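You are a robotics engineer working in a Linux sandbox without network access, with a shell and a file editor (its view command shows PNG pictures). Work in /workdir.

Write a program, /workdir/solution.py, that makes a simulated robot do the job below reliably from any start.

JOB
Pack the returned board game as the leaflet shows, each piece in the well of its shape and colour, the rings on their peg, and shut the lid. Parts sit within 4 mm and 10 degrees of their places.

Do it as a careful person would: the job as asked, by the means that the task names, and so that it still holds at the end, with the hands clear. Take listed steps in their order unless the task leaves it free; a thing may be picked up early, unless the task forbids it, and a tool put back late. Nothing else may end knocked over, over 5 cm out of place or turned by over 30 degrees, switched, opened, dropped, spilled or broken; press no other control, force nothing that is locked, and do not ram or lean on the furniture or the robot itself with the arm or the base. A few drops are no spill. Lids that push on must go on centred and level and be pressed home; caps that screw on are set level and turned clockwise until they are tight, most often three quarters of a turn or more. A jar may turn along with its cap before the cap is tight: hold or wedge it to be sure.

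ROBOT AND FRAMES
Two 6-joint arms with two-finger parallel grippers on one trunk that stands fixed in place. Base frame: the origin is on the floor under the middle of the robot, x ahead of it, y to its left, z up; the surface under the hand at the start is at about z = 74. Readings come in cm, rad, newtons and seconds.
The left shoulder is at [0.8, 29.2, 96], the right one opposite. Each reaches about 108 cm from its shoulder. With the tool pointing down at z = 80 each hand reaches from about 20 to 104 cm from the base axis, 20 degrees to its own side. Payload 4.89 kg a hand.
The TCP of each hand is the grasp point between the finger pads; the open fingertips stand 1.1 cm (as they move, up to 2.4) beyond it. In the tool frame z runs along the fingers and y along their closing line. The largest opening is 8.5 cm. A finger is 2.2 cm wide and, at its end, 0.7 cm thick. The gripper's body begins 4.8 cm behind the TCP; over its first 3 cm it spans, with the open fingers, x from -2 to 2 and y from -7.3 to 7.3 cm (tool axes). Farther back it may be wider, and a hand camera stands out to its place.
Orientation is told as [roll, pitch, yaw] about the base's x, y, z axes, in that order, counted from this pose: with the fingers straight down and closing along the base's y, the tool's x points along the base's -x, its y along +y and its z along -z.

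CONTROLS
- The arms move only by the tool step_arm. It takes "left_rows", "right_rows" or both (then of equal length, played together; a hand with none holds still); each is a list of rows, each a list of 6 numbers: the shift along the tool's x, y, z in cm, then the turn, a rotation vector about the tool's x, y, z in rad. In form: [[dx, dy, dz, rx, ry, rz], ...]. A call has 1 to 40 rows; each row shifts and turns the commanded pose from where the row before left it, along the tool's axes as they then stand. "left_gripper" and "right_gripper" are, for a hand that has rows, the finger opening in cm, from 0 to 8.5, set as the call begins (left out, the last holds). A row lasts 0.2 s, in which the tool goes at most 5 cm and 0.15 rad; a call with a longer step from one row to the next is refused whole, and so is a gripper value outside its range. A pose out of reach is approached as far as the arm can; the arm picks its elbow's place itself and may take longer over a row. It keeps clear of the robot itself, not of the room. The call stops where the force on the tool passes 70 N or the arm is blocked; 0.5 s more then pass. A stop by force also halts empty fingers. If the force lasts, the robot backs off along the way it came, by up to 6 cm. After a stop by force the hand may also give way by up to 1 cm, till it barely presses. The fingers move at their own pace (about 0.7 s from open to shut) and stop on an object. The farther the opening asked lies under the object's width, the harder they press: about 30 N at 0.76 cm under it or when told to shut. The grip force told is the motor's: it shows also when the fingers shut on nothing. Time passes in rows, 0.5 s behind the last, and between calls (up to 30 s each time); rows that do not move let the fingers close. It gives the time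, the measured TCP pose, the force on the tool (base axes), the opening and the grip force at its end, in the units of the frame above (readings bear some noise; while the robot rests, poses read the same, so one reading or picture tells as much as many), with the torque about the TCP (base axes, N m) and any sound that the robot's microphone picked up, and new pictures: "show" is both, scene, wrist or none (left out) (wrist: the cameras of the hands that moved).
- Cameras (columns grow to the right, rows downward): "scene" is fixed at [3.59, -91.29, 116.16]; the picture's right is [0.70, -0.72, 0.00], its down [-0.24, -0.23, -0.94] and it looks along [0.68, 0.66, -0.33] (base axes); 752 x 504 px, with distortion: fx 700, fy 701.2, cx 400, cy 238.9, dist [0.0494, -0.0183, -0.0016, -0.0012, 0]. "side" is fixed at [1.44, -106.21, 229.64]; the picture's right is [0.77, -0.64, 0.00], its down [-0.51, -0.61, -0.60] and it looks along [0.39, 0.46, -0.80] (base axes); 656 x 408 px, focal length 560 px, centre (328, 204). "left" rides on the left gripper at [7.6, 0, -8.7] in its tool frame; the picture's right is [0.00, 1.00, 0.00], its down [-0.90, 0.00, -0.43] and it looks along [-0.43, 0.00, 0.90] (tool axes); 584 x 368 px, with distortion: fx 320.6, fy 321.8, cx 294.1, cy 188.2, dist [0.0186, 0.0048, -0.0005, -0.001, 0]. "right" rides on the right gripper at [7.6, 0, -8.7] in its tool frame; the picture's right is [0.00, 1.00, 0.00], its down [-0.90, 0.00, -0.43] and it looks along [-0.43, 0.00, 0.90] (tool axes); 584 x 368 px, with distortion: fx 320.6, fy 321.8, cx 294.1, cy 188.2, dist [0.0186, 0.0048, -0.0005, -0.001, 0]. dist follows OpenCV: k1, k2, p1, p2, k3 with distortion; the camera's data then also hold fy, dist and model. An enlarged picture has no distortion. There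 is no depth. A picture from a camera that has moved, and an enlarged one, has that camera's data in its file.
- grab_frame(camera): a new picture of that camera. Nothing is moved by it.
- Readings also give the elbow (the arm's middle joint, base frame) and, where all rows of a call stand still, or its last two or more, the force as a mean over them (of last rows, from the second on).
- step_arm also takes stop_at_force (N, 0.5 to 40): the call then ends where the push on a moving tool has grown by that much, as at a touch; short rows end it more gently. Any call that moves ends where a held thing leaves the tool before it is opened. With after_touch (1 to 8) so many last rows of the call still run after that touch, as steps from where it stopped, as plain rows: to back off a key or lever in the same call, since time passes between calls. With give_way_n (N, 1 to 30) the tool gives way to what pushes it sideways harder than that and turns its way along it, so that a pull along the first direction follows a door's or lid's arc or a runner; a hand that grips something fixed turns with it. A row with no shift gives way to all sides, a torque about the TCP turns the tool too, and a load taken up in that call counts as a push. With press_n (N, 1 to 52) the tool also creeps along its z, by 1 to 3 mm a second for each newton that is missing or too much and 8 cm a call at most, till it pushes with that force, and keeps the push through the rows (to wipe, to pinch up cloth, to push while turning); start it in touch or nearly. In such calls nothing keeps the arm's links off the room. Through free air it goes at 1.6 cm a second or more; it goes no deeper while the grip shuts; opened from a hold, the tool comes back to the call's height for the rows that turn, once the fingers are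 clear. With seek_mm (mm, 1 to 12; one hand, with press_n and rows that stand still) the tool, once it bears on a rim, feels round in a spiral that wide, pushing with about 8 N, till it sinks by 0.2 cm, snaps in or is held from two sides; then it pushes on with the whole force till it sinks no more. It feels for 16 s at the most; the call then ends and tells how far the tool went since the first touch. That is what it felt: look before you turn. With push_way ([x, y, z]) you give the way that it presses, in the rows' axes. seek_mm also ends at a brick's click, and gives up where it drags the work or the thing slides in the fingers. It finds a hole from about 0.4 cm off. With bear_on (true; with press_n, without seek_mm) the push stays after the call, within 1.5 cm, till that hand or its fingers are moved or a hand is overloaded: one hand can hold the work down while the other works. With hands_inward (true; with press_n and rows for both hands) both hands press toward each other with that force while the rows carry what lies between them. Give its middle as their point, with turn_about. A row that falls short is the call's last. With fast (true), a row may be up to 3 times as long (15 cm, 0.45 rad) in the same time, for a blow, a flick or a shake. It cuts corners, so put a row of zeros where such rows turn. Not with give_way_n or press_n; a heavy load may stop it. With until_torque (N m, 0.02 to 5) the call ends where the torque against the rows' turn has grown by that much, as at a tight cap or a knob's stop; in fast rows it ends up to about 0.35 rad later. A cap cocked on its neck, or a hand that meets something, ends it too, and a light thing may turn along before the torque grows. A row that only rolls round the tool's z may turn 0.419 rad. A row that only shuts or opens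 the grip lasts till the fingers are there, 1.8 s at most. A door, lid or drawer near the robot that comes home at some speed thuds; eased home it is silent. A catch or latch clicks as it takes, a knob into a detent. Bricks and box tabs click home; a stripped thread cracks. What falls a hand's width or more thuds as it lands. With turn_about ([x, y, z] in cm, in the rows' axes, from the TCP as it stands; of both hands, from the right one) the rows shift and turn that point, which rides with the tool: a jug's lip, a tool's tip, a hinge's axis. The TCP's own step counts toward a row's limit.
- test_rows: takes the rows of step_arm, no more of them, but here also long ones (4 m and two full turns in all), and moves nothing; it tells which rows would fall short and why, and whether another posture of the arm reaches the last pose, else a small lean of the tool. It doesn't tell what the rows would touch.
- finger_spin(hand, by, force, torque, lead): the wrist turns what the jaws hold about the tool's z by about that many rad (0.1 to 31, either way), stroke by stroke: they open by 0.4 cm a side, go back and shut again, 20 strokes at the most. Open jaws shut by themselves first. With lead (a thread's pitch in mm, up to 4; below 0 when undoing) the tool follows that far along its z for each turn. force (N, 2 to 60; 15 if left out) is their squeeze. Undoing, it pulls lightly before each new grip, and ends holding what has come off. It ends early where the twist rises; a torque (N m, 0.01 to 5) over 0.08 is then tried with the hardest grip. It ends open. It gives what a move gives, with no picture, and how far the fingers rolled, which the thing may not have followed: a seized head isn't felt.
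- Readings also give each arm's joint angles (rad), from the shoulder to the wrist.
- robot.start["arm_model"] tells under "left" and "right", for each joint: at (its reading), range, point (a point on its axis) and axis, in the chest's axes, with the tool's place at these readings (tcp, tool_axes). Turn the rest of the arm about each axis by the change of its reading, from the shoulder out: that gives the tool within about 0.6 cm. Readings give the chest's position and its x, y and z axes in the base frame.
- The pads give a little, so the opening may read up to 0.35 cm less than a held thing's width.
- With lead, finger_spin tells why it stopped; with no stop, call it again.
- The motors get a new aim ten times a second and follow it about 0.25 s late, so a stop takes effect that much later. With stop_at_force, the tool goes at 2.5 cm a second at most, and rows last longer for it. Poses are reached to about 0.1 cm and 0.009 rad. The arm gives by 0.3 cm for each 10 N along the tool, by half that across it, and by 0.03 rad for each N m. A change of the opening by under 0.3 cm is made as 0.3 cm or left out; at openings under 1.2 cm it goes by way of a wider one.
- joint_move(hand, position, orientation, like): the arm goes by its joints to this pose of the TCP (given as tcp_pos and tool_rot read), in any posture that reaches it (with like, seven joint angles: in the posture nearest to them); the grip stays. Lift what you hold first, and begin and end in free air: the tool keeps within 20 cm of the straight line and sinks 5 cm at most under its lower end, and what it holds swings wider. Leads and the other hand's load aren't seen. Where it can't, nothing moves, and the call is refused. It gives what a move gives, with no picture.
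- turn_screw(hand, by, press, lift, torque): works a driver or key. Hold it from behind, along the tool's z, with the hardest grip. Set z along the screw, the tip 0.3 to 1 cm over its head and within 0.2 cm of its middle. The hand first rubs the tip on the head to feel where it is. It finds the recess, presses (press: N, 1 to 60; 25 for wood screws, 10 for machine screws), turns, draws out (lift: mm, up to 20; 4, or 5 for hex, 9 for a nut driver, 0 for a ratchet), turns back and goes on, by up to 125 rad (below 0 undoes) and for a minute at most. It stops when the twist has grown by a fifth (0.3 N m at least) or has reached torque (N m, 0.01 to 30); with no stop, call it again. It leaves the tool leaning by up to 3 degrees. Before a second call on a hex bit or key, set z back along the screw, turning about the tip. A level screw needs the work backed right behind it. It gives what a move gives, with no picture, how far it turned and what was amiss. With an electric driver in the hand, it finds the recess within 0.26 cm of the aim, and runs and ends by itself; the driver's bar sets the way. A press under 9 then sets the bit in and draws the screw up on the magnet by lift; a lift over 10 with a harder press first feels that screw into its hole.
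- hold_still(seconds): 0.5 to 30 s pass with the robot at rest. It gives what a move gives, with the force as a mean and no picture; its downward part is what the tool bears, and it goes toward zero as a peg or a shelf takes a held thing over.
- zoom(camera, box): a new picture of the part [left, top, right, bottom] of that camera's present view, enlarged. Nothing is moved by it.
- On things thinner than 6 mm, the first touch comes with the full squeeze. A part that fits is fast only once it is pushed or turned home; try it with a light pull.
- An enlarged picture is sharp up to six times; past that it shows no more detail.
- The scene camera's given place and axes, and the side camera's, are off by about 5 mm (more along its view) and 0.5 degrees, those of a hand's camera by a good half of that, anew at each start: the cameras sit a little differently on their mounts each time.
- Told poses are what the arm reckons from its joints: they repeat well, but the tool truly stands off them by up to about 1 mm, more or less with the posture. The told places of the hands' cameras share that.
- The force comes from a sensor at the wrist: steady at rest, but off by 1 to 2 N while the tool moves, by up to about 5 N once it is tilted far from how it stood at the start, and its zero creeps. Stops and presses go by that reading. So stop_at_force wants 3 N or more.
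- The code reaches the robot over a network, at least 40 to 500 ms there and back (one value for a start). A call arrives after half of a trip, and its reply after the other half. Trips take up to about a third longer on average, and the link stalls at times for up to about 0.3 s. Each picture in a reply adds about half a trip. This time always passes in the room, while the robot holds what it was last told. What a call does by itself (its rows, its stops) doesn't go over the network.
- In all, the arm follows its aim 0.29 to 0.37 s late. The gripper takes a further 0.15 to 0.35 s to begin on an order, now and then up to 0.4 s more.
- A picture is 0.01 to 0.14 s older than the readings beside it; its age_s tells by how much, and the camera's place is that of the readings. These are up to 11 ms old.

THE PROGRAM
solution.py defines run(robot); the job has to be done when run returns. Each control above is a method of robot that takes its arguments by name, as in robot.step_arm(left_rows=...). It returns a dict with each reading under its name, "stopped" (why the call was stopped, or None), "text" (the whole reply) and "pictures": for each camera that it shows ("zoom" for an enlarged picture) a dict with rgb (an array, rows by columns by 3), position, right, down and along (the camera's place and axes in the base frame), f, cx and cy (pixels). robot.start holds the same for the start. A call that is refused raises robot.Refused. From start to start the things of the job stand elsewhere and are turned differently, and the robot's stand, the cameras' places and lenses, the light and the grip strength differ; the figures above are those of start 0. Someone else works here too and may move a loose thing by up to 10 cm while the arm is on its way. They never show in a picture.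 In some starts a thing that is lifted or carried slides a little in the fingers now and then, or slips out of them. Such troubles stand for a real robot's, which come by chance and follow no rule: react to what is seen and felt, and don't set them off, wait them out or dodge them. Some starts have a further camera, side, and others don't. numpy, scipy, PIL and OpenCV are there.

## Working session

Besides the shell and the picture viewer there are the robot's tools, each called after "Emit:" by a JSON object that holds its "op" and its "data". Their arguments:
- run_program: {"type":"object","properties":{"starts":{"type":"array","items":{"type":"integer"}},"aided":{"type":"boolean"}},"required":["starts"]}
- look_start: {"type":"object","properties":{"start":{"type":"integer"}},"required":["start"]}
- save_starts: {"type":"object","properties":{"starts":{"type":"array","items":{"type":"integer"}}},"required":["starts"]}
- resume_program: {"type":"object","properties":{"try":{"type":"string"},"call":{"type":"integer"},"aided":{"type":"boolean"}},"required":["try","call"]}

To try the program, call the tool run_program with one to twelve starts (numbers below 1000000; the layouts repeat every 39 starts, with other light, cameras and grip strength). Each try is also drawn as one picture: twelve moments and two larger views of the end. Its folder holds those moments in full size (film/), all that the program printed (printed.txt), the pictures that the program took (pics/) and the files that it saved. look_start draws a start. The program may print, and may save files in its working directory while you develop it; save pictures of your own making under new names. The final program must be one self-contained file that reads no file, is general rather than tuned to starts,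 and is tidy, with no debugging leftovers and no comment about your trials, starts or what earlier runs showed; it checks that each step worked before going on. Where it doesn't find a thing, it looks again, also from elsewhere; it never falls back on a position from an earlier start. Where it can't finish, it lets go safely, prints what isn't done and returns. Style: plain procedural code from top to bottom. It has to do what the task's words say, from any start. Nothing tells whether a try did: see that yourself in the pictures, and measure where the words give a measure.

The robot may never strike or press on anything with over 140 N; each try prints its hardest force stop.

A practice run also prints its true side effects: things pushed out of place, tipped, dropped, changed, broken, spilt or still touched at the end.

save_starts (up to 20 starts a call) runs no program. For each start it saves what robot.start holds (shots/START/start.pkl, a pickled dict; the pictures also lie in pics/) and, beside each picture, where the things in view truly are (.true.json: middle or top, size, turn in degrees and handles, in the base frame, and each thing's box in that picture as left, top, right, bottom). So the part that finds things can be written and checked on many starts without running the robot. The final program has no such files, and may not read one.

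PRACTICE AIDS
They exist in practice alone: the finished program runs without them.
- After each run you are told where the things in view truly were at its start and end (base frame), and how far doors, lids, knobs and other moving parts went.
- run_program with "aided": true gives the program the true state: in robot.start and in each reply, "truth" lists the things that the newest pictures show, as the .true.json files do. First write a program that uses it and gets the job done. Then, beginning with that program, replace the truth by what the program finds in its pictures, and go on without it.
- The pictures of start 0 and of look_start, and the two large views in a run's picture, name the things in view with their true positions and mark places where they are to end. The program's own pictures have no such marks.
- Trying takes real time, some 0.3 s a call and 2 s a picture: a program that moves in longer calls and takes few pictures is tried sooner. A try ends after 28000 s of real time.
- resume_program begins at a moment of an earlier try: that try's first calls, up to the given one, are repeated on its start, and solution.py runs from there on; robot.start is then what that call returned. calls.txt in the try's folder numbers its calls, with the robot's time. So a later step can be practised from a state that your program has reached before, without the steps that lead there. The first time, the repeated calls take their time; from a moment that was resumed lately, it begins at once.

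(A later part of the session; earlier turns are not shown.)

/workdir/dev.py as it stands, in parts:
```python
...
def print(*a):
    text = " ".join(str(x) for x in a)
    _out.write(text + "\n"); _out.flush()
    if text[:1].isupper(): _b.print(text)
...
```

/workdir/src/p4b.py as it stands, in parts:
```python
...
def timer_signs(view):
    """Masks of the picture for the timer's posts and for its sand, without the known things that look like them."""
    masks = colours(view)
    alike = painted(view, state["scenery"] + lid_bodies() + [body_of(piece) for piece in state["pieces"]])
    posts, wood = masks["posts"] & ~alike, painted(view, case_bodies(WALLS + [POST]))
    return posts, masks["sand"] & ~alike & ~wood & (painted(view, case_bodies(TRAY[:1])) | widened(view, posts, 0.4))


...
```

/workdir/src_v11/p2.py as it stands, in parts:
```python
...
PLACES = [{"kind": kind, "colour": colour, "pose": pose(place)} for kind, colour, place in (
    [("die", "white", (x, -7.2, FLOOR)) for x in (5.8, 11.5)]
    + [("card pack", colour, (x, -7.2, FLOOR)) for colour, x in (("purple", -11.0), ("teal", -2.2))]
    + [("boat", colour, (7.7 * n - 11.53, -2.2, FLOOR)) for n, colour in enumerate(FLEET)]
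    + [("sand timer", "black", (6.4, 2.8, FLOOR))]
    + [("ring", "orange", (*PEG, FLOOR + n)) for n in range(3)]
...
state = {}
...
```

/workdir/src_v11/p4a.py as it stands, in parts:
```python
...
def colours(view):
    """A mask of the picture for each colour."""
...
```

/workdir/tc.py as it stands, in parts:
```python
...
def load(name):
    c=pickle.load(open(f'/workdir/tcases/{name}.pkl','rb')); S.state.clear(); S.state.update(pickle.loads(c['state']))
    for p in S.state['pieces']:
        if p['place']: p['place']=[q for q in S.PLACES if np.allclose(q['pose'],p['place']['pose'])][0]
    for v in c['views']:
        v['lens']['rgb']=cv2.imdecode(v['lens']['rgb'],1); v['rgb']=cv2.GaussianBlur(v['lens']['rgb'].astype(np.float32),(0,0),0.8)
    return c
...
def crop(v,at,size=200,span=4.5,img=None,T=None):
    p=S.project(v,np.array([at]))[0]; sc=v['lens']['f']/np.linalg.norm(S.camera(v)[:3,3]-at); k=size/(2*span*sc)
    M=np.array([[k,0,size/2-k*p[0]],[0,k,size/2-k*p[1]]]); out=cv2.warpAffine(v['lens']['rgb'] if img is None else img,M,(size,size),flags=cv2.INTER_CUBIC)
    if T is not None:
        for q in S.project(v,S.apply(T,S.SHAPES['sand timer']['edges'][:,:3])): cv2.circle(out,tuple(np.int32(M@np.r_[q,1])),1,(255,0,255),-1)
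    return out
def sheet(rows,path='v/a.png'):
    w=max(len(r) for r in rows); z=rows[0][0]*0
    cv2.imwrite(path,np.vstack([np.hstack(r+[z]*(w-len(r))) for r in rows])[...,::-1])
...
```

```bash
cd /workdir && cat src/p9.py; cat timer_test.py
```

```text
# ---------------------------------------------------------------- the job

def check_case():
    """Look into the case from several sides, and make sure of every piece in it."""
    views = close_views(apply(state["case"], (0, 0, 5)), apply(state["case"], prism(grown(INNER, -3), 3)), 3)
    for view in views:
        follow_case(view)
    for piece in [piece for piece in state["pieces"] if piece["place"]]:
        covered = any(norm(middle_of(known) - middle_of(piece) - UP) < 0.5 for known in state["pieces"])
        marks = piece_marks(piece["kind"], covers(piece))
        if not covered and sum(len(marks(view, piece["pose"])) for view in views) > 25:
            check_seat(piece, views)


def look_closer(place):
    pieces = loose(place)
    for piece in pieces:
        examine_again(piece)
    if any(over_case(middle_of(piece)) for piece in pieces):
        check_case()
    return bool(pieces)


def look_in_case(place):
    return not loose(place) and any(examine(place["kind"], place["colour"], apply(state["case"], (x, 0, 0)))
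                                    for x in (-8, 8))


def look_everywhere(place):
    if loose(place):
        return False
    state["unseen"][:] = True
    state["last seen"].setdefault(place["colour"], state["case"][:3, 3])
    return True


def pack(place):
    """Bring a piece into this place. Where none is found or none can be brought, try the remedies in turn."""
    print(place["colour"], place["kind"], state["reading"]["time_s"]) if not filled(place) else 0  # DEV
    remedies = 2 * [draw_case, clear_behind, look_closer, dig_out, dig_out, set_aside, nudge, dig_out, set_aside, nudge,
                    dig_out, look_in_case, look_everywhere]
    for state["tries"] in range(24):
        if state["case lost"]:
            seek_case()
        if filled(place) or not remedies:
            break
        first = places_for(place)[0]
        piece, plan = best_plan(first) if search(first) else (None, None)
        if plan and take(piece, plan):
            deliver(plan, first)
        if state["blocked"]:
            state["blocked"], done = False, list(filter(filled, PLACES))
            check_case()
            for earlier in done:
                pack(earlier)
        if not plan:  # DEV
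            print("   no plan", [(piece["pose"][:2, 3].round(), round(piece["score"], 2)) for piece in loose(place)])  # DEV
        while not plan and remedies and not remedies.pop(0)(first):
            pass


def run(robot):
    state.update(robot=robot, reading=robot.start, pieces=[], scenery=[], tint={}, lid=np.radians(115), tries=0,
                 load=dict.fromkeys(HANDS), blocked=False, dice=np.random.default_rng(0))
    state.update({"mount": {hand: told_mount(hand) for hand in HANDS}, "lid holders": {}, "last seen": {},
                  "case lost": False})
    if not survey():
        print("Not done: the case was not found.")
        return
    print(len(state["pieces"]), "pieces")  # DEV
    for _ in range(3):
        for place in PLACES:
            pack(place)
        check_case()
        if all(map(filled, PLACES)):
            break
    missing = [place for place in PLACES if not filled(place)]
    for place in missing:
        print(f"Not done: the {place['colour']} {place['kind']} is not in its place.")
    if missing or not shut_lid():
        print("Not done: the lid is not shut.")
    for hand in HANDS:
        go(hand, home(hand))

# ---- timer test
_cases, _locate, _deliver2, _mode = [], locate, deliver, {"next": None, "n": 0}
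def _truth():
    for name, k, r in state["robot"].log[::-1][:14]:
        for t in r.get("truth") or []:
            if "timer" in t["name"]: return t
def locate(views, kind, colour, aim, places):
    snap = _pickle.dumps({a: b for a, b in state.items() if a not in ("robot", "reading", "fits")})
    T, score = _locate(views, kind, colour, aim, places)
    if kind == "sand timer":
        t = _truth(); mid = apply(T, [0, 0, 2.2])
        c = t and [v for k, v in t.items() if k in ("middle", "centre", "center")]
        err = round(float(norm(mid - c[0])), 2) if c else None
        print("   TIMER", len(_cases), "views", len(views), "score", round(score, 2), "err", err, "up", round(T[2, 2], 2), "at", apply(inv(state["case"]), mid).round(1), "true", c and apply(inv(state["case"]), c[0]).round(1))
        _cases.append({"state": snap, "aim": aim, "T": T, "score": score, "truth": t, "views": [
            {**{a: b for a, b in v.items() if a not in ("rgb", "masks")}, "lens": {**v["lens"], "rgb": cv2.imencode(".png", v["lens"]["rgb"])[1]}} for v in views]})
    return T, score
def deliver(plan, place):
    hand = plan["hand"]; piece = state["load"][hand]
    if _mode["next"] is not None and piece["kind"] == "sand timer" and holding(hand):
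        mode, _mode["next"] = _mode["next"], None
        rng = np.random.default_rng(int(state["case"][0, 3] * 1000) + len(state["robot"].log))
        for _ in range(30):
            a = rng.uniform(0, 6.28); way = np.array([np.cos(a), np.sin(a), 0])
            off, h, yaw = [(rng.uniform(0, 0.2) * way, rng.uniform(1, 4), 0), (rng.uniform(0.35, 0.9) * way, 0, rng.normal() * 0.2),
                           (rng.uniform(3, 7) * way, 0, rng.uniform(-.5, .5)), (rng.uniform(1, 4) * way, 5, rng.uniform(-.5, .5)),
                           (rng.uniform(11, 20) * way, 6, rng.uniform(-.5, .5))][mode]
            goal = shifted(plan["goal"] @ pose(turn=yaw * UP), off)
            if mode == 4: goal = goal @ pose(turn=(*rng.normal(size=2) * 0.3, 0))
            top = raised(piece, goal) @ piece["grasp"]; low = shifted(goal, max(h, 0.8) * UP) @ piece["grasp"]
            near = min(outside(b, apply(goal, [[0, 0, 1.5]]))[0] for b in things(piece))
            if near > 1.6 and (over_case(goal[:3, 3], -2) if mode < 4 else not over_case(goal[:3, 3], 1) and outside(state["top"], goal[:3, 3]) < -9) and clearance(hand, np.array([top, low]), 3.4, obstacles(hand, piece)).min() > 0.2 and go(hand, top):
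                feel(hand, shifted(goal, h * UP) @ piece["grasp"], 0.25, 4)
                print("   TESTDROP", mode); set_fingers(hand, plan["width"] + 0.9); break
    return _deliver2(plan, place)
def _run(robot):
    state.update(robot=robot, reading=robot.start, pieces=[], scenery=[], tint={}, lid=np.radians(115), tries=0,
                 load=dict.fromkeys(HANDS), blocked=False, dice=np.random.default_rng(0))
    state.update({"mount": {hand: told_mount(hand) for hand in HANDS}, "lid holders": {}, "last seen": {}, "case lost": False})
    survey()
    for place in PLACES[6:8]: pack(place)
    try:
        for n in range(6):
            _mode["next"] = [4, 2, 3, 0, 4, 1][n]
            pack(PLACES[8]); v = picture("left"); close_views(apply(state["case"], (6.4, 2.8, 2)), apply(state["case"], [(6.4, 2.8, 1)]), 1)
            t = _truth(); c = t and [v for k, v in t.items() if k in ("middle", "centre", "center")]
            print("Round", n, "filled", filled(PLACES[8]), c and apply(inv(state["case"] @ PLACES[8]["pose"]), c[0]).round(1), "calls", len(robot.log))
            if not filled(PLACES[8]): break
            [p for p in state["pieces"] if p["place"] is PLACES[8]][0].update(place=None, scale=EXAMINED)
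    finally:
        _pickle.dump(_cases, open("cases.pkl", "wb")); robot.log = [(a, b, {}) for a, b, c in robot.log]; robot.states = {}
```

```bash
cd /workdir && cat src/p4b.py
```

```text
def covers(piece=None):
    return things(piece) + lid_bodies() + case_bodies(TRAY[1:])


def widened(view, mask, by):
    return cv2.dilate(np.uint8(mask), disc(int(2 * by * view["lens"]["f"] / (camera(view)[2, 3] - TABLE)) | 1)) > 0


def timer_signs(view):
    """Masks of the picture for the timer's posts and for its sand, without the known things that look like them."""
    masks = colours(view)
    alike = painted(view, state["scenery"] + lid_bodies() + [body_of(piece) for piece in state["pieces"]])
    posts, wood = masks["posts"] & ~alike, painted(view, case_bodies(WALLS + [POST]))
    return posts, masks["sand"] & ~alike & ~wood & (painted(view, case_bodies(TRAY[:1])) | widened(view, posts, 0.4))


def sampled(view, image, cells):
    return sample(np.float32(image), project(view, cells).reshape(-1, 40, 2)).reshape(len(cells), -1).T


def over_floor(view, cells):
    """Which cells show against what lies beyond the table's edge."""
    eye = camera(view)[:3, 3]
    return outside(state["top"], eye + (cells - eye) * (TABLE - eye[2]) / (cells - eye)[:, 2:].clip(max=-1)) > -1


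def evidence(views, colour, cells):
    """For each view and cell, how much speaks for a coloured and for a bare part of an unknown piece of this colour.

    It runs from -1 to 1, and is 0 out of sight. In the dark case a die shows by its lightness.
    """
    alike = [body_of(piece) for piece in state["pieces"] if colour in ("white", "black", piece["colour"])]
    alike += state["scenery"] + case_bodies([solid(prism(grown(outline, 0.1), 0, FLOOR))
                                             for own, outline in WELLS if own == colour != "black"])
    if colour in ("red", "orange", "yellow", "black"):
        alike += case_bodies(WALLS + [POST]) + lid_bodies()
    weights = []
    for view in views:
        masks, known = colours(view), painted(view, alike)
        shown, inside = masks[colour], painted(view, case_bodies([solid(prism(INNER, FLOOR, WALL))]))
        if colour == "white":
            shown = np.where(inside, masks["light"], shown)
        if colour == "black":
            own = np.where(masks["dark"] | inside & masks["grey"], np.where(known | inside, 0.25, 1), -1)
            posts, sand = timer_signs(view)
            bare = np.where(posts | widened(view, sand, 0.6), 1, np.where(masks["posts"], 0.25, -0.3))
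        else:
            own = np.where(shown, np.where(known, 0.25, 1), -1)
            bare = np.interp(own, [-1, 0.25, 1], [0.3, 0, -1])
        both = sampled(view, np.dstack([own, bare]), cells).clip(max=np.where(over_floor(view, cells), 0.25, 1))
        weights.append(both * in_sight(view, cells, covers()))
    return np.array(weights)


def timer_cues(views, spot, cells):
    """For each cell, in how many views the timer's sand shows there; and a matrix that tells for a direction
    how far it runs across the posts that show round the spot."""
    hits, across = 0, np.zeros((3, 3))
    for view in views:
        sand = sampled(view, widened(view, timer_signs(view)[1], 0.3), cells)[0]
        hits += sand * in_sight(view, cells, covers()) * ~over_floor(view, cells)
        window = painted(view, [solid(spot + 1.3 * BALL)])
        rows, columns = np.nonzero(colours(view)["posts"] & window)
        if len(rows) > 0.3 * window.sum() + 10:
            slopes = np.stack(np.gradient(view["rgb"].min(2))[::-1], -1)[rows, columns]
            strengths, ways = np.linalg.eigh(slopes.T @ slopes)
            ends = [ground(view, [columns.mean(), rows.mean()] + n * ways[:, 0], TABLE) for n in (-5, 5)]
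            normal = unit(np.cross(*(ends - camera(view)[:3, 3])))
            across += np.outer(normal, normal) * (1 - 3 * strengths[0] / strengths[1]).clip(0)
    return hits, across / max(1, np.trace(across))


def taken_up(cells):
    """Which cells lie well inside something else, or beyond the table."""
    bodies = case_bodies(WALLS + TRAY[:1]) + lid_bodies() + [body_of(piece) for piece in state["pieces"]]
    taken = (cells[:, 2] < TABLE - 0.2) | (outside(state["top"], cells) > 2)
    for body in bodies:
        near = ((cells > body["corners"].min(0)) & (cells < body["corners"].max(0))).all(1)
        taken[near] |= outside(body, cells[near]) < -0.2
    return taken


def plausible(kind, T):
    """Whether a piece could lie in this pose: on something, and not within another thing."""
    lowered = apply(T, SHAPES[kind]["skin"][:, :3]) - 1.2 * UP
    bearers = case_bodies(WALLS + TRAY + [POST]) + [body_of(piece) for piece in state["pieces"]]
    return ((lowered[:, 2].min() < TABLE or any(outside(body, lowered).min() < 0 for body in bearers))
            and not taken_up(apply(T, [SHAPES[kind]["middle"]]))[0])


def fit_piece(views, piece, spread, start=None):
    """The pose near the piece's own, or near the start, in which its edges fit the views, and the share that fit."""
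    T, _, support = refine(views, piece["pose"] if start is None else start, piece_marks(piece["kind"], covers(piece)),
                           spread, (0.4, 0.25, 0.15), pose(middle_of(piece)))
    return T, support


def settled(kind, T):
    """Of the poses that look the same as T, the most upright; made exact if it stands on the table."""
    T = max((T @ turn for turn in SHAPES[kind]["turns"]), key=lambda P: 10 * P[2, 2] + P[2, 1])
    return pose((*T[:2, 3], TABLE), yaw_of(T) * UP) if T[2, 2] > 0.985 and abs(T[2, 3] - TABLE) < 0.3 else T


def merits_near(views, kind, colour, spot):
    """A function that tells, for middles and turns of such a piece near this spot, how well the colours agree."""
    form, size, step = SHAPES[kind], np.array([48, 48, 40]), 0.2
    origin = np.r_[spot[:2] - 24 * step, TABLE - 0.6]
    cells = origin + step * grid(*map(np.arange, size))
    weights, taken = evidence(views, colour, cells), taken_up(cells)
    rays = [unit(camera(view)[:3, 3] - spot) for view in views]
    looks = max(2.5, sum(in_sight(view, spot[None])[0] for view in views))
    if kind == "sand timer":
        sand, across = timer_cues(views, spot, cells)
        sand = uniform_filter(sand.reshape(size), 3).ravel()

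    def cell_of(points):
        return np.ravel_multi_index(np.moveaxis(np.int32((points - origin) / step + 0.5), -1, 0), size, "clip")

    def merits(middles, turns):
        R = turns.as_matrix()
        index = cell_of((form["skin"][:, :3] - form["middle"]) @ R.transpose(0, 2, 1) + middles[:, None])
        total = 4 * (sum(((ray @ R) @ form["skin"][:, 3:].T).clip(0) * weight[np.int8(form["bare"]), index]
                         for ray, weight in zip(rays, weights)) / looks - taken[index]).mean(1)
        if kind != "sand timer":
            return total
        axes = R[:, :, 2]
        hits = np.maximum(*(sand[cell_of(middles + end * axes)] for end in (-1.1, 1.1)))
        askew = np.sqrt((axes @ across * axes).sum(1).clip(0, 0.16))
        return 0.6 * total + 0.4 * np.tanh(hits / 1.5) - askew - 0.1

    return merits


def pose_near(views, kind, colour, spot, guesses):
    """The pose, any way up, in which such a piece near this spot explains the views best, and how well.

    The timer is as dark as the case, so for it the edges count most, and standing poses are tried as well.
    """
    form, dice, merits = SHAPES[kind], state["dice"], merits_near(views, kind, colour, spot)

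    def merit(T):
        return merits(apply(T, [form["middle"]]), Rotation.from_matrix([T[:3, :3]]))[0]

    middles, turns = spot + 0.6 * dice.normal(size=(3000, 3)), Rotation.from_quat(dice.normal(size=(3000, 4)))
    best = np.argsort(-merits(middles, turns))[:50]
    for spread in np.geomspace(0.5, 0.05, 14):
        steps = spread * dice.normal(size=(50, 20, 6)) * (np.arange(20) > 0)[:, None]
        parents, steps = np.repeat(best, 20), steps.reshape(-1, 6)
        middles, turns = middles[parents] + steps[:, :3], Rotation.from_rotvec(steps[:, 3:]) * turns[parents]
        scores = merits(middles, turns)
        best = 20 * np.arange(50) + scores.reshape(50, 20).argmax(1)
    starts = []
    for n in best[np.argsort(-scores[best])]:
        T = pose(middles[n], turns[n].as_rotvec()) @ pose(-form["middle"])
        if len(starts) < 8 and all(min(apart(T @ turn, known)[1] for turn in form["turns"]) > 0.3 for known in starts):
            starts.append(settled(kind, T))
    below = *middles[scores.argmax(), :2], TABLE + FLOOR * over_case(spot)
    starts += sorted((shifted(T, below) for T in rest_poses(kind, True)), key=merit)[-3:]
    guesses = [T for T in guesses if norm(apply(T, form["middle"]) - spot) < 2]
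    trials = [(T, ANY_WAY, 0) for T in starts + guesses]
    if kind == "sand timer":
        levels = (FLOOR, RIM) if over_case(spot) else (0,)
        guesses += [shifted(T, (*below[:2], TABLE + level)) for T in rest_poses(kind, False) for level in levels]
        trials += [(T, STANDING, 0.1) for T in guesses]
    fits = []
    for start, spread, bonus in trials:
        T, support = fit_piece(views, {"kind": kind, "pose": start}, spread)
        score = merit(T) + support + bonus - 0.8 * (not plausible(kind, T))
        fits.append((score + support * (kind == "sand timer"), T, score))
    _, T, score = max(fits, key=lambda fit: fit[0])
    return settled(kind, T), score / 2


def sand_down(views, T):
    """The timer's pose, turned end for end if the views show the sand at its top."""
    purities = np.zeros(2)
    for view, end in itertools.product(views, (0, 1)):
        points = apply(T, SAND[end])
        rgb = sample(view["rgb"], project(view, points)[None]) / state["tint"][view["hand"]]
        hue, purity, _ = cv2.cvtColor(rgb, cv2.COLOR_RGB2HSV)[0].T
        purities[end] += (purity * (abs(hue - 45) < 20) * (purity < 0.65) * in_sight(view, points, covers())).sum()
    print("   sand", purities.round(1))  # DEV
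    return T if purities[0] >= purities[1] else T @ pose(4.4 * UP, (np.pi, 0, 0))


def locate(views, kind, colour, aim, places):
    """The best pose for an unknown piece within 20 cm of the aim, on the table or in the case, and how well it fits."""
    cells = np.r_[aim[:2] - 20, TABLE + 0.5] + 0.5 * grid(range(80), range(80), range(10))
    votes = evidence(views, colour, cells).sum(0)
    votes = (votes.max(0) if colour == "black" else votes[0]).clip(0) ** 2 * ~taken_up(cells)
    votes = uniform_filter(votes.reshape(80, 80, 10), 3).ravel() / (1 + norm(cells - aim, axis=1) / 20)
    spots = []
    for _ in range(3):
        spots.append(cells[votes.argmax()])
        votes[norm((cells - spots[-1])[:, :2], axis=1) < 3] = 0
    guesses = [state["case"] @ place["pose"] for place in places]
    spots[1:1] = [apply(T, SHAPES[kind]["middle"]) for T in guesses if norm(T[:3, 3] - aim) < 8]
    guesses += [T for place in places for T in cocked(place)]
    best = None, -9
    for spot in spots:
        if best[1] < 0.65:
            best = max(best, pose_near(views, kind, colour, spot, guesses), key=lambda pair: pair[1])
    return (sand_down(views, best[0]), best[1]) if kind == "sand timer" else best
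```

```bash
cd /workdir && cat src/p6.py; cat tc.py y5.py y6.py
```

```text
# ---------------------------------------------------------------- keeping track of things

EXAMINED = 99  # A piece's scale is that of the picture that it is known from, in pixels a cm.


def picture(hand):
    play_rows(hand, [tool(hand)], show="wrist")
    return view_of(state["reading"]["pictures"][hand], hand)


def belongs(piece, place):
    return (piece["kind"], piece["colour"]) == (place["kind"], place["colour"])


def loose(place=None):
    """The known pieces that lie about, or those of them that belong in this place."""
    return [piece for piece in state["pieces"]
            if piece["place"] is None and "grasp" not in piece and (place is None or belongs(piece, place))]


def filled(place):
    return any(piece["place"] is place for piece in state["pieces"])


def places_for(piece):
    return [place for place in PLACES if not filled(place) and belongs(piece, place)]


def forget(piece):
    """The piece is no longer where it was: the table round there has to be looked over again."""
    state["pieces"] = [kept for kept in state["pieces"] if kept is not piece]
    piece["score"] = 0
    state["last seen"][piece["colour"]] = middle_of(piece)
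    state["unseen"] |= norm((state["cells"] - middle_of(piece))[:, :2], axis=1) < 14


def aligned(kind, T, like):
    """Of the poses that look the same as T, the one nearest to like."""
    ways = SHAPES[kind]["ways"]
    turn = inv(T) @ like
    yaw = np.arctan2(turn[1, 0] - turn[0, 1], turn[0, 0] + turn[1, 1])
    return T @ pose(turn=(yaw - (wrap(yaw, 2 * np.pi / ways) if ways < 24 else 0)) * UP)


def plain(view, points):
    """At which of these points the view would show a piece whole and large enough."""
    eye = camera(view)[:3, 3]
    seen = (norm(points - eye, axis=1) < 54) & (unit(eye - points)[:, 2] > 0.45)
    seen[seen] = in_sight(view, points[seen], border=22) if seen.any() else False
    seen[seen] = ~hidden(eye, points[seen], view["screens"], 0.4)
    for bodies, slack in ((lid_bodies() + state["scenery"], 1.3), (case_bodies(WALLS), 0.5)):
        for chosen, more in ((seen & over_case(points), 0), (seen & ~over_case(points), slack)):
            seen[chosen] = ~hidden(eye, points[chosen], bodies, more)
    return seen


def coloured_share(view, piece):
    """How much of the spot where the piece should show has its colour."""
    corners = apply(piece["pose"], SHAPES[piece["kind"]]["coloured"][-1])
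    points = (corners + corners.mean(0)) / 2
    return sample(np.float32(colours(view)[piece["colour"]]), project(view, points)[None]).mean()


def notice(view):
    """Bring what is known of the loose pieces up to date."""
    wanted = {place["colour"] for place in PLACES if not filled(place)}
    fresh = []
    for new in sorted((piece for colour in wanted for piece in sightings(view, colour, colour in state["last seen"])),
                      key=lambda piece: -piece["score"]):
        near = [old for old in state["pieces"] if norm(middle_of(old) - middle_of(new)) < 2.4]
        if any(old is piece for old in near for piece in fresh) or any("grasp" in old for old in near):
            continue
        if not near:
            state["pieces"].append(new)
        elif new["score"] * new["scale"] > 0.6 * near[0]["score"] * near[0]["scale"]:
            near[0].update(new, pose=aligned(new["kind"], new["pose"], near[0]["pose"]))
        fresh.append(near[0] if near else new)
    for piece in loose():
        if (not any(piece is seen for seen in fresh) and standing(piece) and plain(view, middle_of(piece)[None])[0]
                and not hidden(camera(view)[:3, 3], middle_of(piece)[None], things(piece), 0.5)[0]
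                and coloured_share(view, piece) < 0.25 and fit_piece([view], piece, STANDING)[1] < 0.5):
            forget(piece)
    state["unseen"] &= ~plain(view, state["cells"])
    return fresh


def move_case(T):
    for piece in state["pieces"]:
        if piece["place"]:
            piece["pose"] = T @ inv(state["case"]) @ piece["pose"]
    state["case"] = T


def follow_case(view):
    """Fit the case to the view. If the view shows that it is no longer about there, it counts as lost."""
    if len(case_marks(view, state["case"])) < 45:
        return
    T, _, support = refine([view], state["case"], case_marks, (0.3, 0.3, 0, 0, 0, 0.01), (0.5, 0.3, 0.2, 0.12))
    first = support  # DEV
    for x, y, yaw in grid((0, -1.2, 1.2), (0, -1.2, 1.2), (0, -0.07, 0.07)) if support < 0.6 else ():
        moved, _, share = refine([view], state["case"] @ pose((x, y, 0), yaw * UP), case_marks,
                                 (0.8, 0.8, 0, 0, 0, 0.05), (0.8, 0.5, 0.3, 0.2, 0.12))
        if share > max(0.55, support + 0.1):
            T, support = moved, share
    print("   case", len(case_marks(view, T)), round(support, 2), (T - state["case"])[:2, 3].round(2), round(first, 2))  # DEV
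    state["case lost"] = support < 0.42
    if not state["case lost"]:
        move_case(T)


def imagined(hand, T):
    """The view that this hand's camera would have from this tool pose, with open fingers."""
    lens = state["robot"].start["pictures"][hand]
    return {"hand": hand, "lens": lens, "tool": T, "size": np.array(lens["rgb"].shape[1::-1]),
            "screens": [placed(body, T) for body in gripper(WIDEST)[0]]}


def vantages(aim, points, distances=(28, 38, 48)):
    """Hands and tool poses from which the aim is in plain view; first those that also show most of the points."""
    leans = np.linspace(-0.8, 0.8, 5)
    turned = tools_at(grid([0], [0], [0], leans, leans, np.arange(8) * np.pi / 4))
    tools = np.concatenate([turned] * len(distances))
    tools[:, :3, 3] = aim - np.concatenate([turned[:, :3, :3] @ (EYE[:3, 3] + far * EYE[:3, 2]) for far in distances])
    points = np.vstack([aim, points])
    near = [body_of(piece) for piece in state["pieces"] if norm(middle_of(piece) - aim) < 7]
    found = []
    for hand in free_hands():
        ways = span(stances_of(hand, tool(hand)[None]), stances_of(hand, tools))
        clear = (clearance(hand, tools, WIDEST, obstacles(hand)) > 1.2) & (tools[:, 2, 3] > CARRY + 3)
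        for T, way in zip(tools[clear], ways[clear]):
            eye, seen = apply(T, EYE[:3, 3]), plain(imagined(hand, T), points)
            if seen[0]:
                seen &= ~hidden(eye, points, near)
                found.append((seen.mean() * unit(eye - aim)[2] / (way + 150), hand, T))
    return [(hand, T) for _, hand, T in sorted(found, key=lambda entry: -entry[0])]


def view_from(choices):
    """A picture from one of these vantages, or None."""
    for hand, T in choices[:15:5]:
        if go(hand, T, WIDEST):
            return picture(hand)
    return None


def close_views(aim, points, count, hands=HANDS, before=()):
    """So many pictures of the aim from near by, each from another side and with the hand turned another way."""
    choices = [(hand, T) for hand, T in vantages(aim, points, (24, 31)) if hand in hands]
    views = list(before)
    for _ in range(count):
        for view in views:
            ray = unit(camera(view)[:3, 3] - aim)
            choices = [(hand, T) for hand, T in choices if unit(apply(T, EYE[:3, 3]) - aim) @ ray < 0.93
                       and apart(T @ EYE, camera(view))[1] > 0.7]
        views += filter(None, [view_from(choices)])
    return views[len(before):]


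def seek_case():
    """Find the case again from farther off."""
    aim = apply(state["case"], UP)
    views = list(filter(None, [view_from(vantages(aim, apply(state["case"], prism(INNER, 1)), (45,)))]))
    views += close_views(aim, apply(state["case"], prism(INNER, 1)), 2, before=views)
    old = state["case"]
    find_case(views)
    new, _, support = refine(views, state["case"], case_marks, ON_TABLE, (0.5, 0.3, 0.2, 0.12))
    state["case"], state["case lost"] = old, False
    print("   sought", round(support, 2), (new - old)[:2, 3].round(2))  # DEV
    if support > 0.45:
        move_case(new)


def seats(place):
    """The poses in which a piece sits in this place."""
    ways = SHAPES[place["kind"]]["ways"]
    return [state["case"] @ place["pose"] @ pose(turn=2 * np.pi * n / ways * UP) for n in range(ways)]


def cocked(place):
    """The poses in which a piece has one edge on the floor of this place's well and the other on the rim."""
    outline, poses = SHAPES[place["kind"]]["outline"], []
    for way in np.cross(prism(unit(np.roll(outline, -1, 0) - outline), 0), UP) if place["kind"] != "ring" else ():
        reach = outline @ way[:2]
        tilt = pose((reach.min() + 0.4) * way, np.arcsin((RIM - FLOOR) / np.ptp(reach)) * np.cross(way, UP))
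        poses.append(state["case"] @ place["pose"] @ tilt @ pose(-reach.min() * way))
    return poses


def sits_in(place, T):
    """Whether a piece in this pose is home in the place."""
    error = inv(state["case"] @ place["pose"]) @ aligned(place["kind"], T, state["case"])
    length = np.ptp(SHAPES[place["kind"]]["outline"][:, 0])
    return (norm(error[:2, 3]) < 0.38 and abs(error[2, 3]) < 0.28 and norm(turn_of(error)) < 0.18
            and norm(error[2, :2]) < 0.55 / length)


def examine(kind, colour, aim, views=()):
    """Look round the aim from several sides for a piece that may lie any way, on the table or in the case.

    Tells whether it was found; then it is added to the known pieces.
    """
    piece = {"kind": kind, "colour": colour, "score": 0, "place": None}
    views, aim = list(views), np.r_[aim[:2], TABLE + 2]
    for count, radius in ((3, 7), (2, 1.5)):
        views += close_views(aim, aim + prism(polygon(12, radius), -0.3, 0.7), count, before=views)
        if not views:
            return False
        for view in views[-count:]:
            follow_case(view)
        T, score = locate(views, kind, colour, aim, places_for(piece))
        piece.update(pose=T, score=score)
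        print("   examine", kind, colour, len(views), round(float(score), 2), apply(inv(state["case"]), middle_of(piece)).round(1), round(np.degrees(np.arccos(min(1, T[2, 2])))))  # DEV
        if score < 0.35:
            break
        aim = middle_of(piece)
    if score < 0.45:
        return False
    for place in places_for(piece):
        if sits_in(place, T):
            piece.update(place=place, pose=state["case"] @ place["pose"])
    piece["scale"] = 10 if standing(piece) else EXAMINED
    state["pieces"].append(piece)
    return True


def examine_again(piece, views=()):
    forget(piece)
    return examine(piece["kind"], piece["colour"], middle_of(piece), views)


def search(place):
    """Look over the parts of the table that haven't been seen, till a piece for this place shows."""
    cells = state["cells"]
    solids = state["scenery"] + case_bodies([solid(prism(OUTER, 0, WALL))])
    open_table = np.min([outside(body, cells) for body in solids], 0) > 1
    open_table &= ~hidden(cells.mean(0) + 999 * UP, cells, lid_bodies(), -2)
    start = state["last seen"].get(place["colour"], apply(state["case"], (0, 18, 0)))
    tried = np.zeros(len(cells), bool)
    for _ in range(16):
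        points = cells[state["unseen"] & open_table & ~tried]
        if loose(place) or not len(points):
            break
        points = points[np.argsort(norm(points - start, axis=1))][:150]
        view = view_from(vantages(points[0], points))
        print("   search", place["kind"], points[0], len(points), view and view["hand"])  # DEV
        tried |= norm(cells - points[0], axis=1) < (4.5 if view else 7)
        if view:
            notice(view)
    return bool(loose(place))


def overview(shift):
    """Pictures of the whole table from high above, by both hands' cameras."""
    for hand in HANDS:
        glide(hand, shifted(tool(hand), UP * (112 - tool(hand)[2, 3])))
    glide("right", shifted(home("right"), 6 * UP))
    views = []
    for hand in HANDS:
        s = side(hand)
        for stance in ([62, 4 * s, 112, 0, 0.1, 0], [84, 46 * s, 112, 0.1 * s, 0, -0.9 * s],
                       [66, 40 * s, 112, 0, -0.12, 0], [60, 38 * s, 112, 0, 0.1, 0]):
            glide(hand, shifted(tools_at(stance)[0], (-shift, -shift * s, 0)))
            views.append(picture(hand))
        state["tint"][hand] = table_tint(views[-4:])
        glide(hand, home(hand))
    return views


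def survey():
    """Find the case, its lid, the other things and the pieces. Tells whether the case was found."""
    for shift in (0, 6, 3):
        views = overview(shift)
        if find_case(views) > 0.35:
            break
    else:
        return False
    for hand in HANDS:
        calibrate(hand, [view for view in views if view["hand"] == hand])
    state["lid"] = state["open"] = measure_lid(views, np.radians(np.arange(90, 131, 8)))[0]
    state["scenery"], state["top"] = find_scenery(views), find_top(views)
    cells = grid(np.arange(40, 135, 2), np.arange(-90, 90, 2), [TABLE + 1])
    state["cells"] = cells[outside(state["top"], cells) < -1]
    state["unseen"] = np.ones(len(state["cells"]), bool)
    for hand in HANDS:
        own = [view for view in views if view["hand"] == hand]
        own += close_views(apply(state["case"], (0, -2, 1)), apply(state["case"], prism(INNER, 2)), 3, [hand])
        calibrate(hand, own)
        print("calibrated", hand, len(own), state["mount"][hand][:3, 3].round(2))  # DEV
    for view in views:
        notice(view)
    state["first case"] = state["case"]
    return True


import pickle,glob,os,sys,importlib.util,subprocess,numpy as np,cv2
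subprocess.run('cat src/p1.py src/p2.py src/p3.py src/p4a.py src/p4b.py src/p5.py src/p6.py src/p7.py src/p8.py src/p8b.py src/p9.py > /tmp/sol_%d.py'%os.getpid(),shell=True,cwd='/workdir')
spec=importlib.util.spec_from_file_location('S','/tmp/sol_%d.py'%os.getpid()); S=importlib.util.module_from_spec(spec); spec.loader.exec_module(S)
S.print=lambda *a:None
def split():
    os.makedirs('tcases',exist_ok=True)
    for f in glob.glob('runs/*/cases.pkl'):
        name=f.split('/')[1]
        if glob.glob(f'tcases/{name}_*'): continue
        for n,c in enumerate(pickle.load(open(f,'rb'))): pickle.dump(c,open(f'tcases/{name}_{n}.pkl','wb'))
def load(name):
    c=pickle.load(open(f'/workdir/tcases/{name}.pkl','rb')); S.state.clear(); S.state.update(pickle.loads(c['state']))
    for p in S.state['pieces']:
        if p['place']: p['place']=[q for q in S.PLACES if np.allclose(q['pose'],p['place']['pose'])][0]
    for v in c['views']:
        v['lens']['rgb']=cv2.imdecode(v['lens']['rgb'],1); v['rgb']=cv2.GaussianBlur(v['lens']['rgb'].astype(np.float32),(0,0),0.8)
    return c
def names(pat='*'):
    return sorted((os.path.basename(f)[:-4] for f in glob.glob(f'/workdir/tcases/{pat}.pkl')),key=lambda s:(s.rsplit('_',1)[0],int(s.rsplit('_',1)[1])))
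def crop(v,at,size=200,span=4.5,img=None,T=None):
    p=S.project(v,np.array([at]))[0]; sc=v['lens']['f']/np.linalg.norm(S.camera(v)[:3,3]-at); k=size/(2*span*sc)
    M=np.array([[k,0,size/2-k*p[0]],[0,k,size/2-k*p[1]]]); out=cv2.warpAffine(v['lens']['rgb'] if img is None else img,M,(size,size),flags=cv2.INTER_CUBIC)
    if T is not None:
        for q in S.project(v,S.apply(T,S.SHAPES['sand timer']['edges'][:,:3])): cv2.circle(out,tuple(np.int32(M@np.r_[q,1])),1,(255,0,255),-1)
    return out
def sheet(rows,path='v/a.png'):
    w=max(len(r) for r in rows); z=rows[0][0]*0
    cv2.imwrite(path,np.vstack([np.hstack(r+[z]*(w-len(r))) for r in rows])[...,::-1])
if __name__=='__main__': split()
from tc import *
import time,multiprocessing as mp
K=pickle.load(open('tkinds.pkl','rb'))
def one(o):
    c=load(o[1]); t=c['truth']; p=np.array(t['centre']); t0=time.time()
    T,s=S.locate(c['views'],'sand timer','black',c['aim'],[S.PLACES[8]])
    return o,s,np.linalg.norm(S.apply(T,[0,0,2.2])-p),np.degrees(np.arccos(np.clip(T[2,2],-1,1)))-t['tilt'],time.time()-t0,T
if __name__=='__main__':
    sel=sys.argv[1]

    if sel=='all': todo=K
    elif sel=='hard': todo=[o for n,o in enumerate(K) if o[0]=='absent' or o[4]<0.45 or o[5]>0.55 or n%14==0]
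    else: todo=[o for o in K if o[1][9:] in sel.split(',') or o[0]==sel]
    R=mp.Pool(2).map(one,todo,1); pickle.dump(R,open('tres.pkl','wb'))
    for k in sorted({o[0] for o in todo}):
        r=[x for x in R if x[0][0]==k]; bad=[x for x in r if x[2]>0.3 or abs(x[3])>8 or x[1]<0.5]
        print(k,len(r),'scores',np.percentile([x[1] for x in r],[0,10,50,100]).round(2),'bad',len(bad),'time',round(np.mean([x[4] for x in r]),1))
        print('  '+' '.join(f"{x[0][1][9:]}:{x[1]:.2f}/{x[2]:.1f}/{x[3]:.0f}" for x in bad))
from tc import *
R={x[0][1][9:]:x for x in pickle.load(open('tres.pkl','rb'))}; rows=[]
for n in sys.argv[1:]:
    x=R[n]; c=load(x[0][1]); T=x[5]; at=S.apply(T,[0,0,2.2]); V=c['views'][:4]
    rows.append([crop(v,at,180,T=T if k%2 else None) for v in V[:4] for k in (0,1)])
    T2,s=S.pose_near(c['views'],'sand timer','black',at,[]); print(n,S.apply(np.linalg.inv(S.state['case']),at).round(1),round(s,2),[(round(f[1],2),round(f[2],2),bool(f[3])) for f in sorted(S.state['fits'],key=lambda f:-f[1]-f[2])[:3]])
sheet(rows)
```

```bash
cd /workdir && export OMP_NUM_THREADS=1 && python3 tc.py && ls tcases | grep 040_start2 && cat > y10.py <<'EOF'
from tc import *
rows=[]
for n in (4,5,8,10,13):
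    c=load(f'040_start2_{n}'); t=c['truth']; at=np.array(t['centre'])
    T=S.state['case']@S.PLACES[8]['pose']
    rows.append([crop(v,at,230) for v in c['views'][:6]])
sheet(rows)
EOF
python3 y10.py
```

```text
040_start23_0.pkl
040_start23_1.pkl
040_start23_10.pkl
040_start23_11.pkl
040_start23_12.pkl
040_start23_13.pkl
040_start23_14.pkl
040_start23_15.pkl
040_start23_16.pkl
040_start23_17.pkl
040_start23_18.pkl
040_start23_19.pkl
040_start23_2.pkl
040_start23_3.pkl
040_start23_4.pkl
040_start23_5.pkl
040_start23_6.pkl
040_start23_7.pkl
040_start23_8.pkl
040_start23_9.pkl
040_start27_0.pkl
040_start27_1.pkl
040_start27_10.pkl
040_start27_11.pkl
040_start27_12.pkl
040_start27_13.pkl
040_start27_14.pkl
040_start27_15.pkl
040_start27_2.pkl
040_start27_3.pkl
040_start27_4.pkl
040_start27_5.pkl
040_start27_6.pkl
040_start27_7.pkl
040_start27_8.pkl
040_start27_9.pkl
040_start2_0.pkl
040_start2_1.pkl
040_start2_10.pkl
040_start2_11.pkl
040_start2_12.pkl
040_start2_13.pkl
040_start2_2.pkl
040_start2_3.pkl
040_start2_4.pkl
040_start2_5.pkl
040_start2_6.pkl
040_start2_7.pkl
040_start2_8.pkl
040_start2_9.pkl
```

View /workdir/v/a.png

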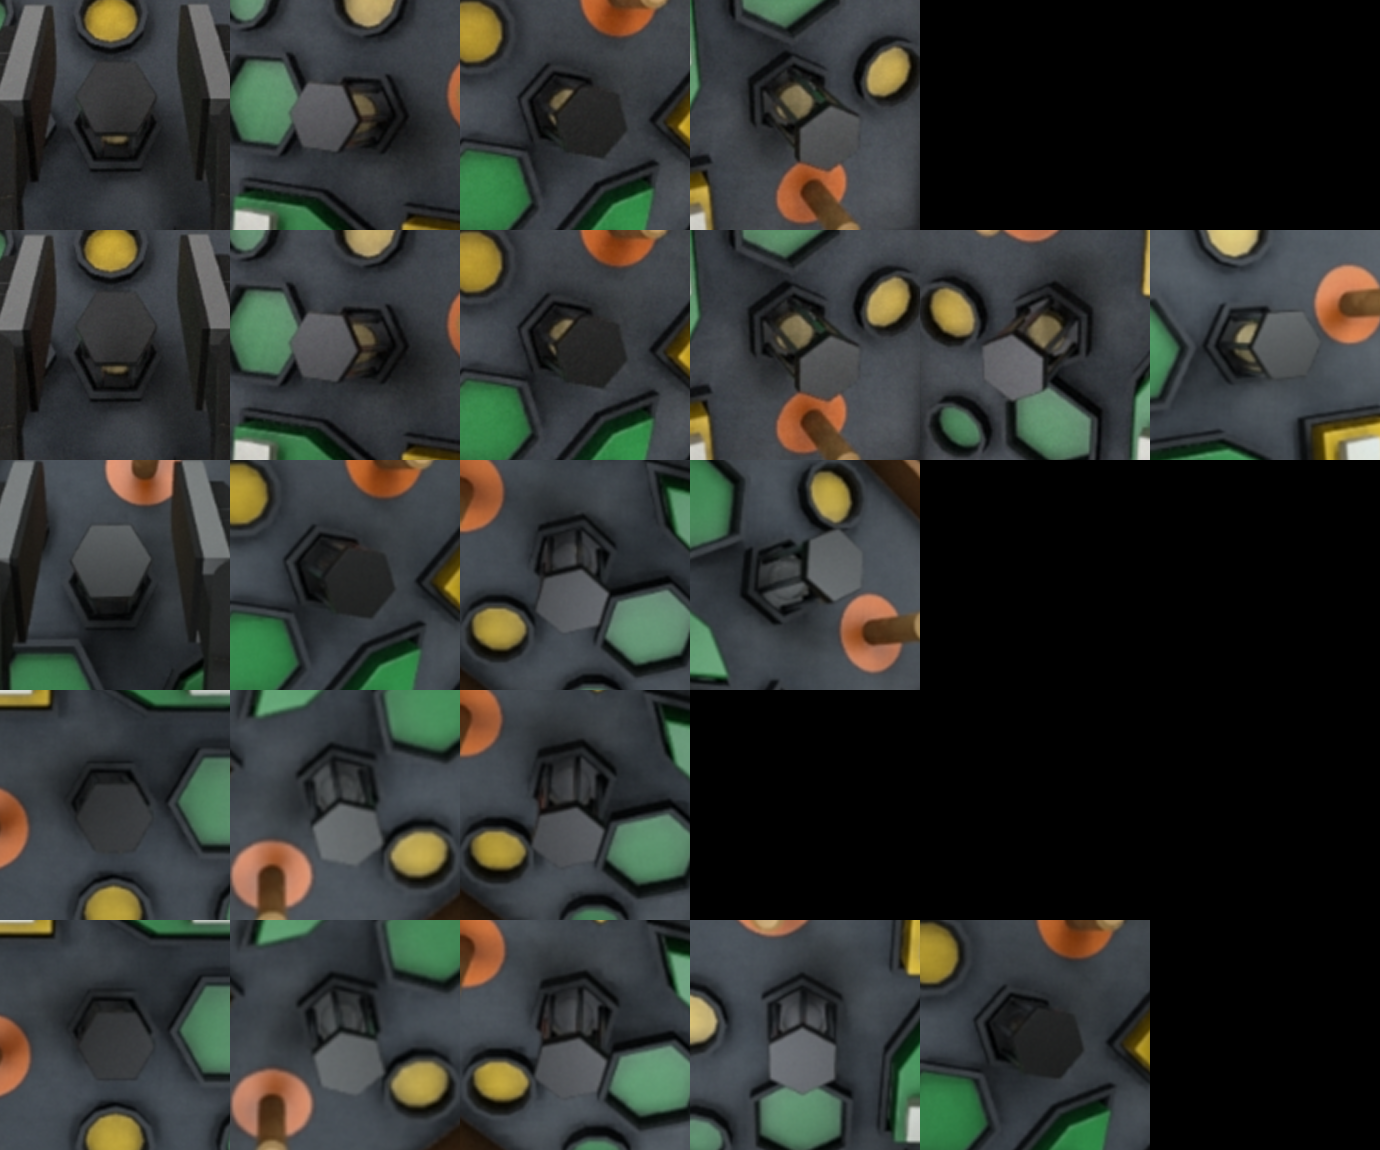

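```bash
cd /workdir && export OMP_NUM_THREADS=1 && cat > y10.py <<'EOF'
from tc import *
rows=[]
for n in (6,7):
    c=load(f'040_start2_{n}'); t=c['truth']; at=np.array(t['centre']); print(t)
    rows.append([crop(v,at,230,3.5) for v in c['views'][:6]])
    rows.append([crop(v,at,230,3.5,img=np.uint8(255*np.dstack([S.timer_signs(v)[0],S.timer_signs(v)[1],S.colours(v)['sand']]))) for v in c['views'][:6]])
for n in (5,8,13): print(load(f'040_start2_{n}')['truth'])
sheet(rows)
EOF
python3 y10.py; grep -n "SAND" src/*.py; grep -n "def colours" -A32 src/p4a.py; cat y2.py
```

```text
{'name': 'sand timer', 'centre': [67.1, -7.2, 76.6], 'size': [2.8, 2.4, 4.4], 'yaw': 96.0, 'tilt': 101, 'foot_top_z': [74.4, 78.8]}
{'name': 'sand timer', 'centre': [67.1, -7.2, 76.6], 'size': [2.8, 2.4, 4.4], 'yaw': 96.0, 'tilt': 101, 'foot_top_z': [74.4, 78.8]}
{'name': 'sand timer', 'centre': [65.9, -2.9, 76.8], 'size': [2.8, 2.4, 4.4], 'yaw': 179.0, 'tilt': 0, 'foot_top_z': [74.6, 79.0]}
{'name': 'sand timer', 'centre': [65.8, -2.9, 76.8], 'size': [2.8, 2.4, 4.4], 'yaw': -120.0, 'tilt': 180, 'foot_top_z': [74.6, 79.0]}
{'name': 'sand timer', 'centre': [65.9, -2.8, 76.8], 'size': [2.8, 2.4, 4.4], 'yaw': -120.0, 'tilt': 180, 'foot_top_z': [74.6, 79.0]}
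src/p2.py:30:SAND = prism(polygon(8, 0.4), 0.9, 1.3), prism(polygon(8, 0.4), 3.1, 3.5)
src/p4b.py:180:        points = apply(T, SAND[end])
76:def colours(view):
77-    """A mask of the picture for each colour."""
78-    if "masks" not in view:
79-        rgb = view["rgb"] / state["tint"][view["hand"]]
80-        (hue, purity, light), white = cv2.split(cv2.cvtColor(rgb, cv2.COLOR_RGB2HSV)), rgb.min(2)
81-        masks = {name: ((hue - low) % 360 < high - low) & (purity > np.where(light > 0.8, pale, dark)) & (light > 0.08)
82-                 for name, (low, high, pale, dark) in HUES.items()}
83-        masks["table"] = (abs(hue - 52) < 25) & (purity > 0.1) & (purity < 0.47 - 0.13 * light) & (light > 0.12)
84-        masks["grey"] = (purity < 0.13) | (abs(hue - 52) < 35) & (purity < 0.3)
85-        masks["wood"] = rgb[..., 0] > np.maximum(1.12 * rgb[..., 1], 1.25 * rgb[..., 2] + 0.01)
86-        masks["lit table"] = masks["table"] & (light > 0.72)
87-        light = light * (cv2.blur(np.float32(masks["table"]), (61, 61)) + 0.01) / (
88-            cv2.blur(light * masks["table"], (61, 61)) + 0.01)
89-        masks["pale"] = (purity < 0.11) & (light > 0.7)
90-        masks["white"] = (purity < 0.13) & (light > 1.14)
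91-        masks["black"] = (light < 0.78) & (purity < 0.25) & (0.92 * rgb[..., :2].max(2) < rgb[..., 2] + 0.005)
92-        masks["dark"] = masks["black"] | (light < 0.55)
93-        around = cv2.medianBlur(np.uint8(120 * white.clip(max=2)), 91) / 120
94-        masks["light"] = masks["grey"] & (white > 1.3 * around + 0.03)
95-        ridges = np.uint8(masks["grey"] & (cv2.morphologyEx(white, cv2.MORPH_TOPHAT, disc(7)) > 0.12))
96-        masks["posts"] = cv2.morphologyEx(ridges, cv2.MORPH_CLOSE, disc(15)) > 0
97-        sand = np.uint8((abs(hue - 46) < 9) & (abs(purity - 0.35) < 0.12) & (white > 0.2))
98-        masks["sand"] = cv2.morphologyEx(sand, cv2.MORPH_OPEN, disc(3)) > 0
99-        view["masks"] = masks
100-    return view["masks"]
101-
102-
103-def edge_offsets(view, spots, normals, reach, signs):
104-    """How far along the normals the nearest strong edges lie, and how strong they are.
105-
106-    A sign other than zero tells on which side the edge is lighter.
107-    """
108-    steps = np.arange(-reach - 1, reach + 1.01, 0.5)
from tc import *
out=[]
for n in names():
    c=load(n); t=c['truth']
    if not t: print(n,'no truth',c['score']); continue
    p=np.array(t['centre']); mid=S.apply(c['T'],[0,0,2.2]); seen=sum(S.in_sight(v,p[None],S.lid_bodies())[0] for v in c['views'])
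    kind=('case' if S.over_case(p) else 'table')+('_up' if t['tilt']<20 or t['tilt']>160 else '_lying')
    if seen<2 or abs(p-c['aim'])[:2].max()>19: kind='absent'
    tilt=np.degrees(np.arccos(np.clip(c['T'][2,2],-1,1)))
    out.append((kind,n,len(c['views']),seen,round(c['score'],2),round(np.linalg.norm(mid-p),2),round(tilt),t['tilt']))
pickle.dump(out,open('tkinds.pkl','wb'))
for k in sorted({o[0] for o in out}):
    o=[x for x in out if x[0]==k]; print(k,len(o))
    print('  '+' '.join(f"{x[1][9:]}:{x[4]:.2f}/{x[5]:.1f}/{x[6]-x[7]}" for x in o))
```

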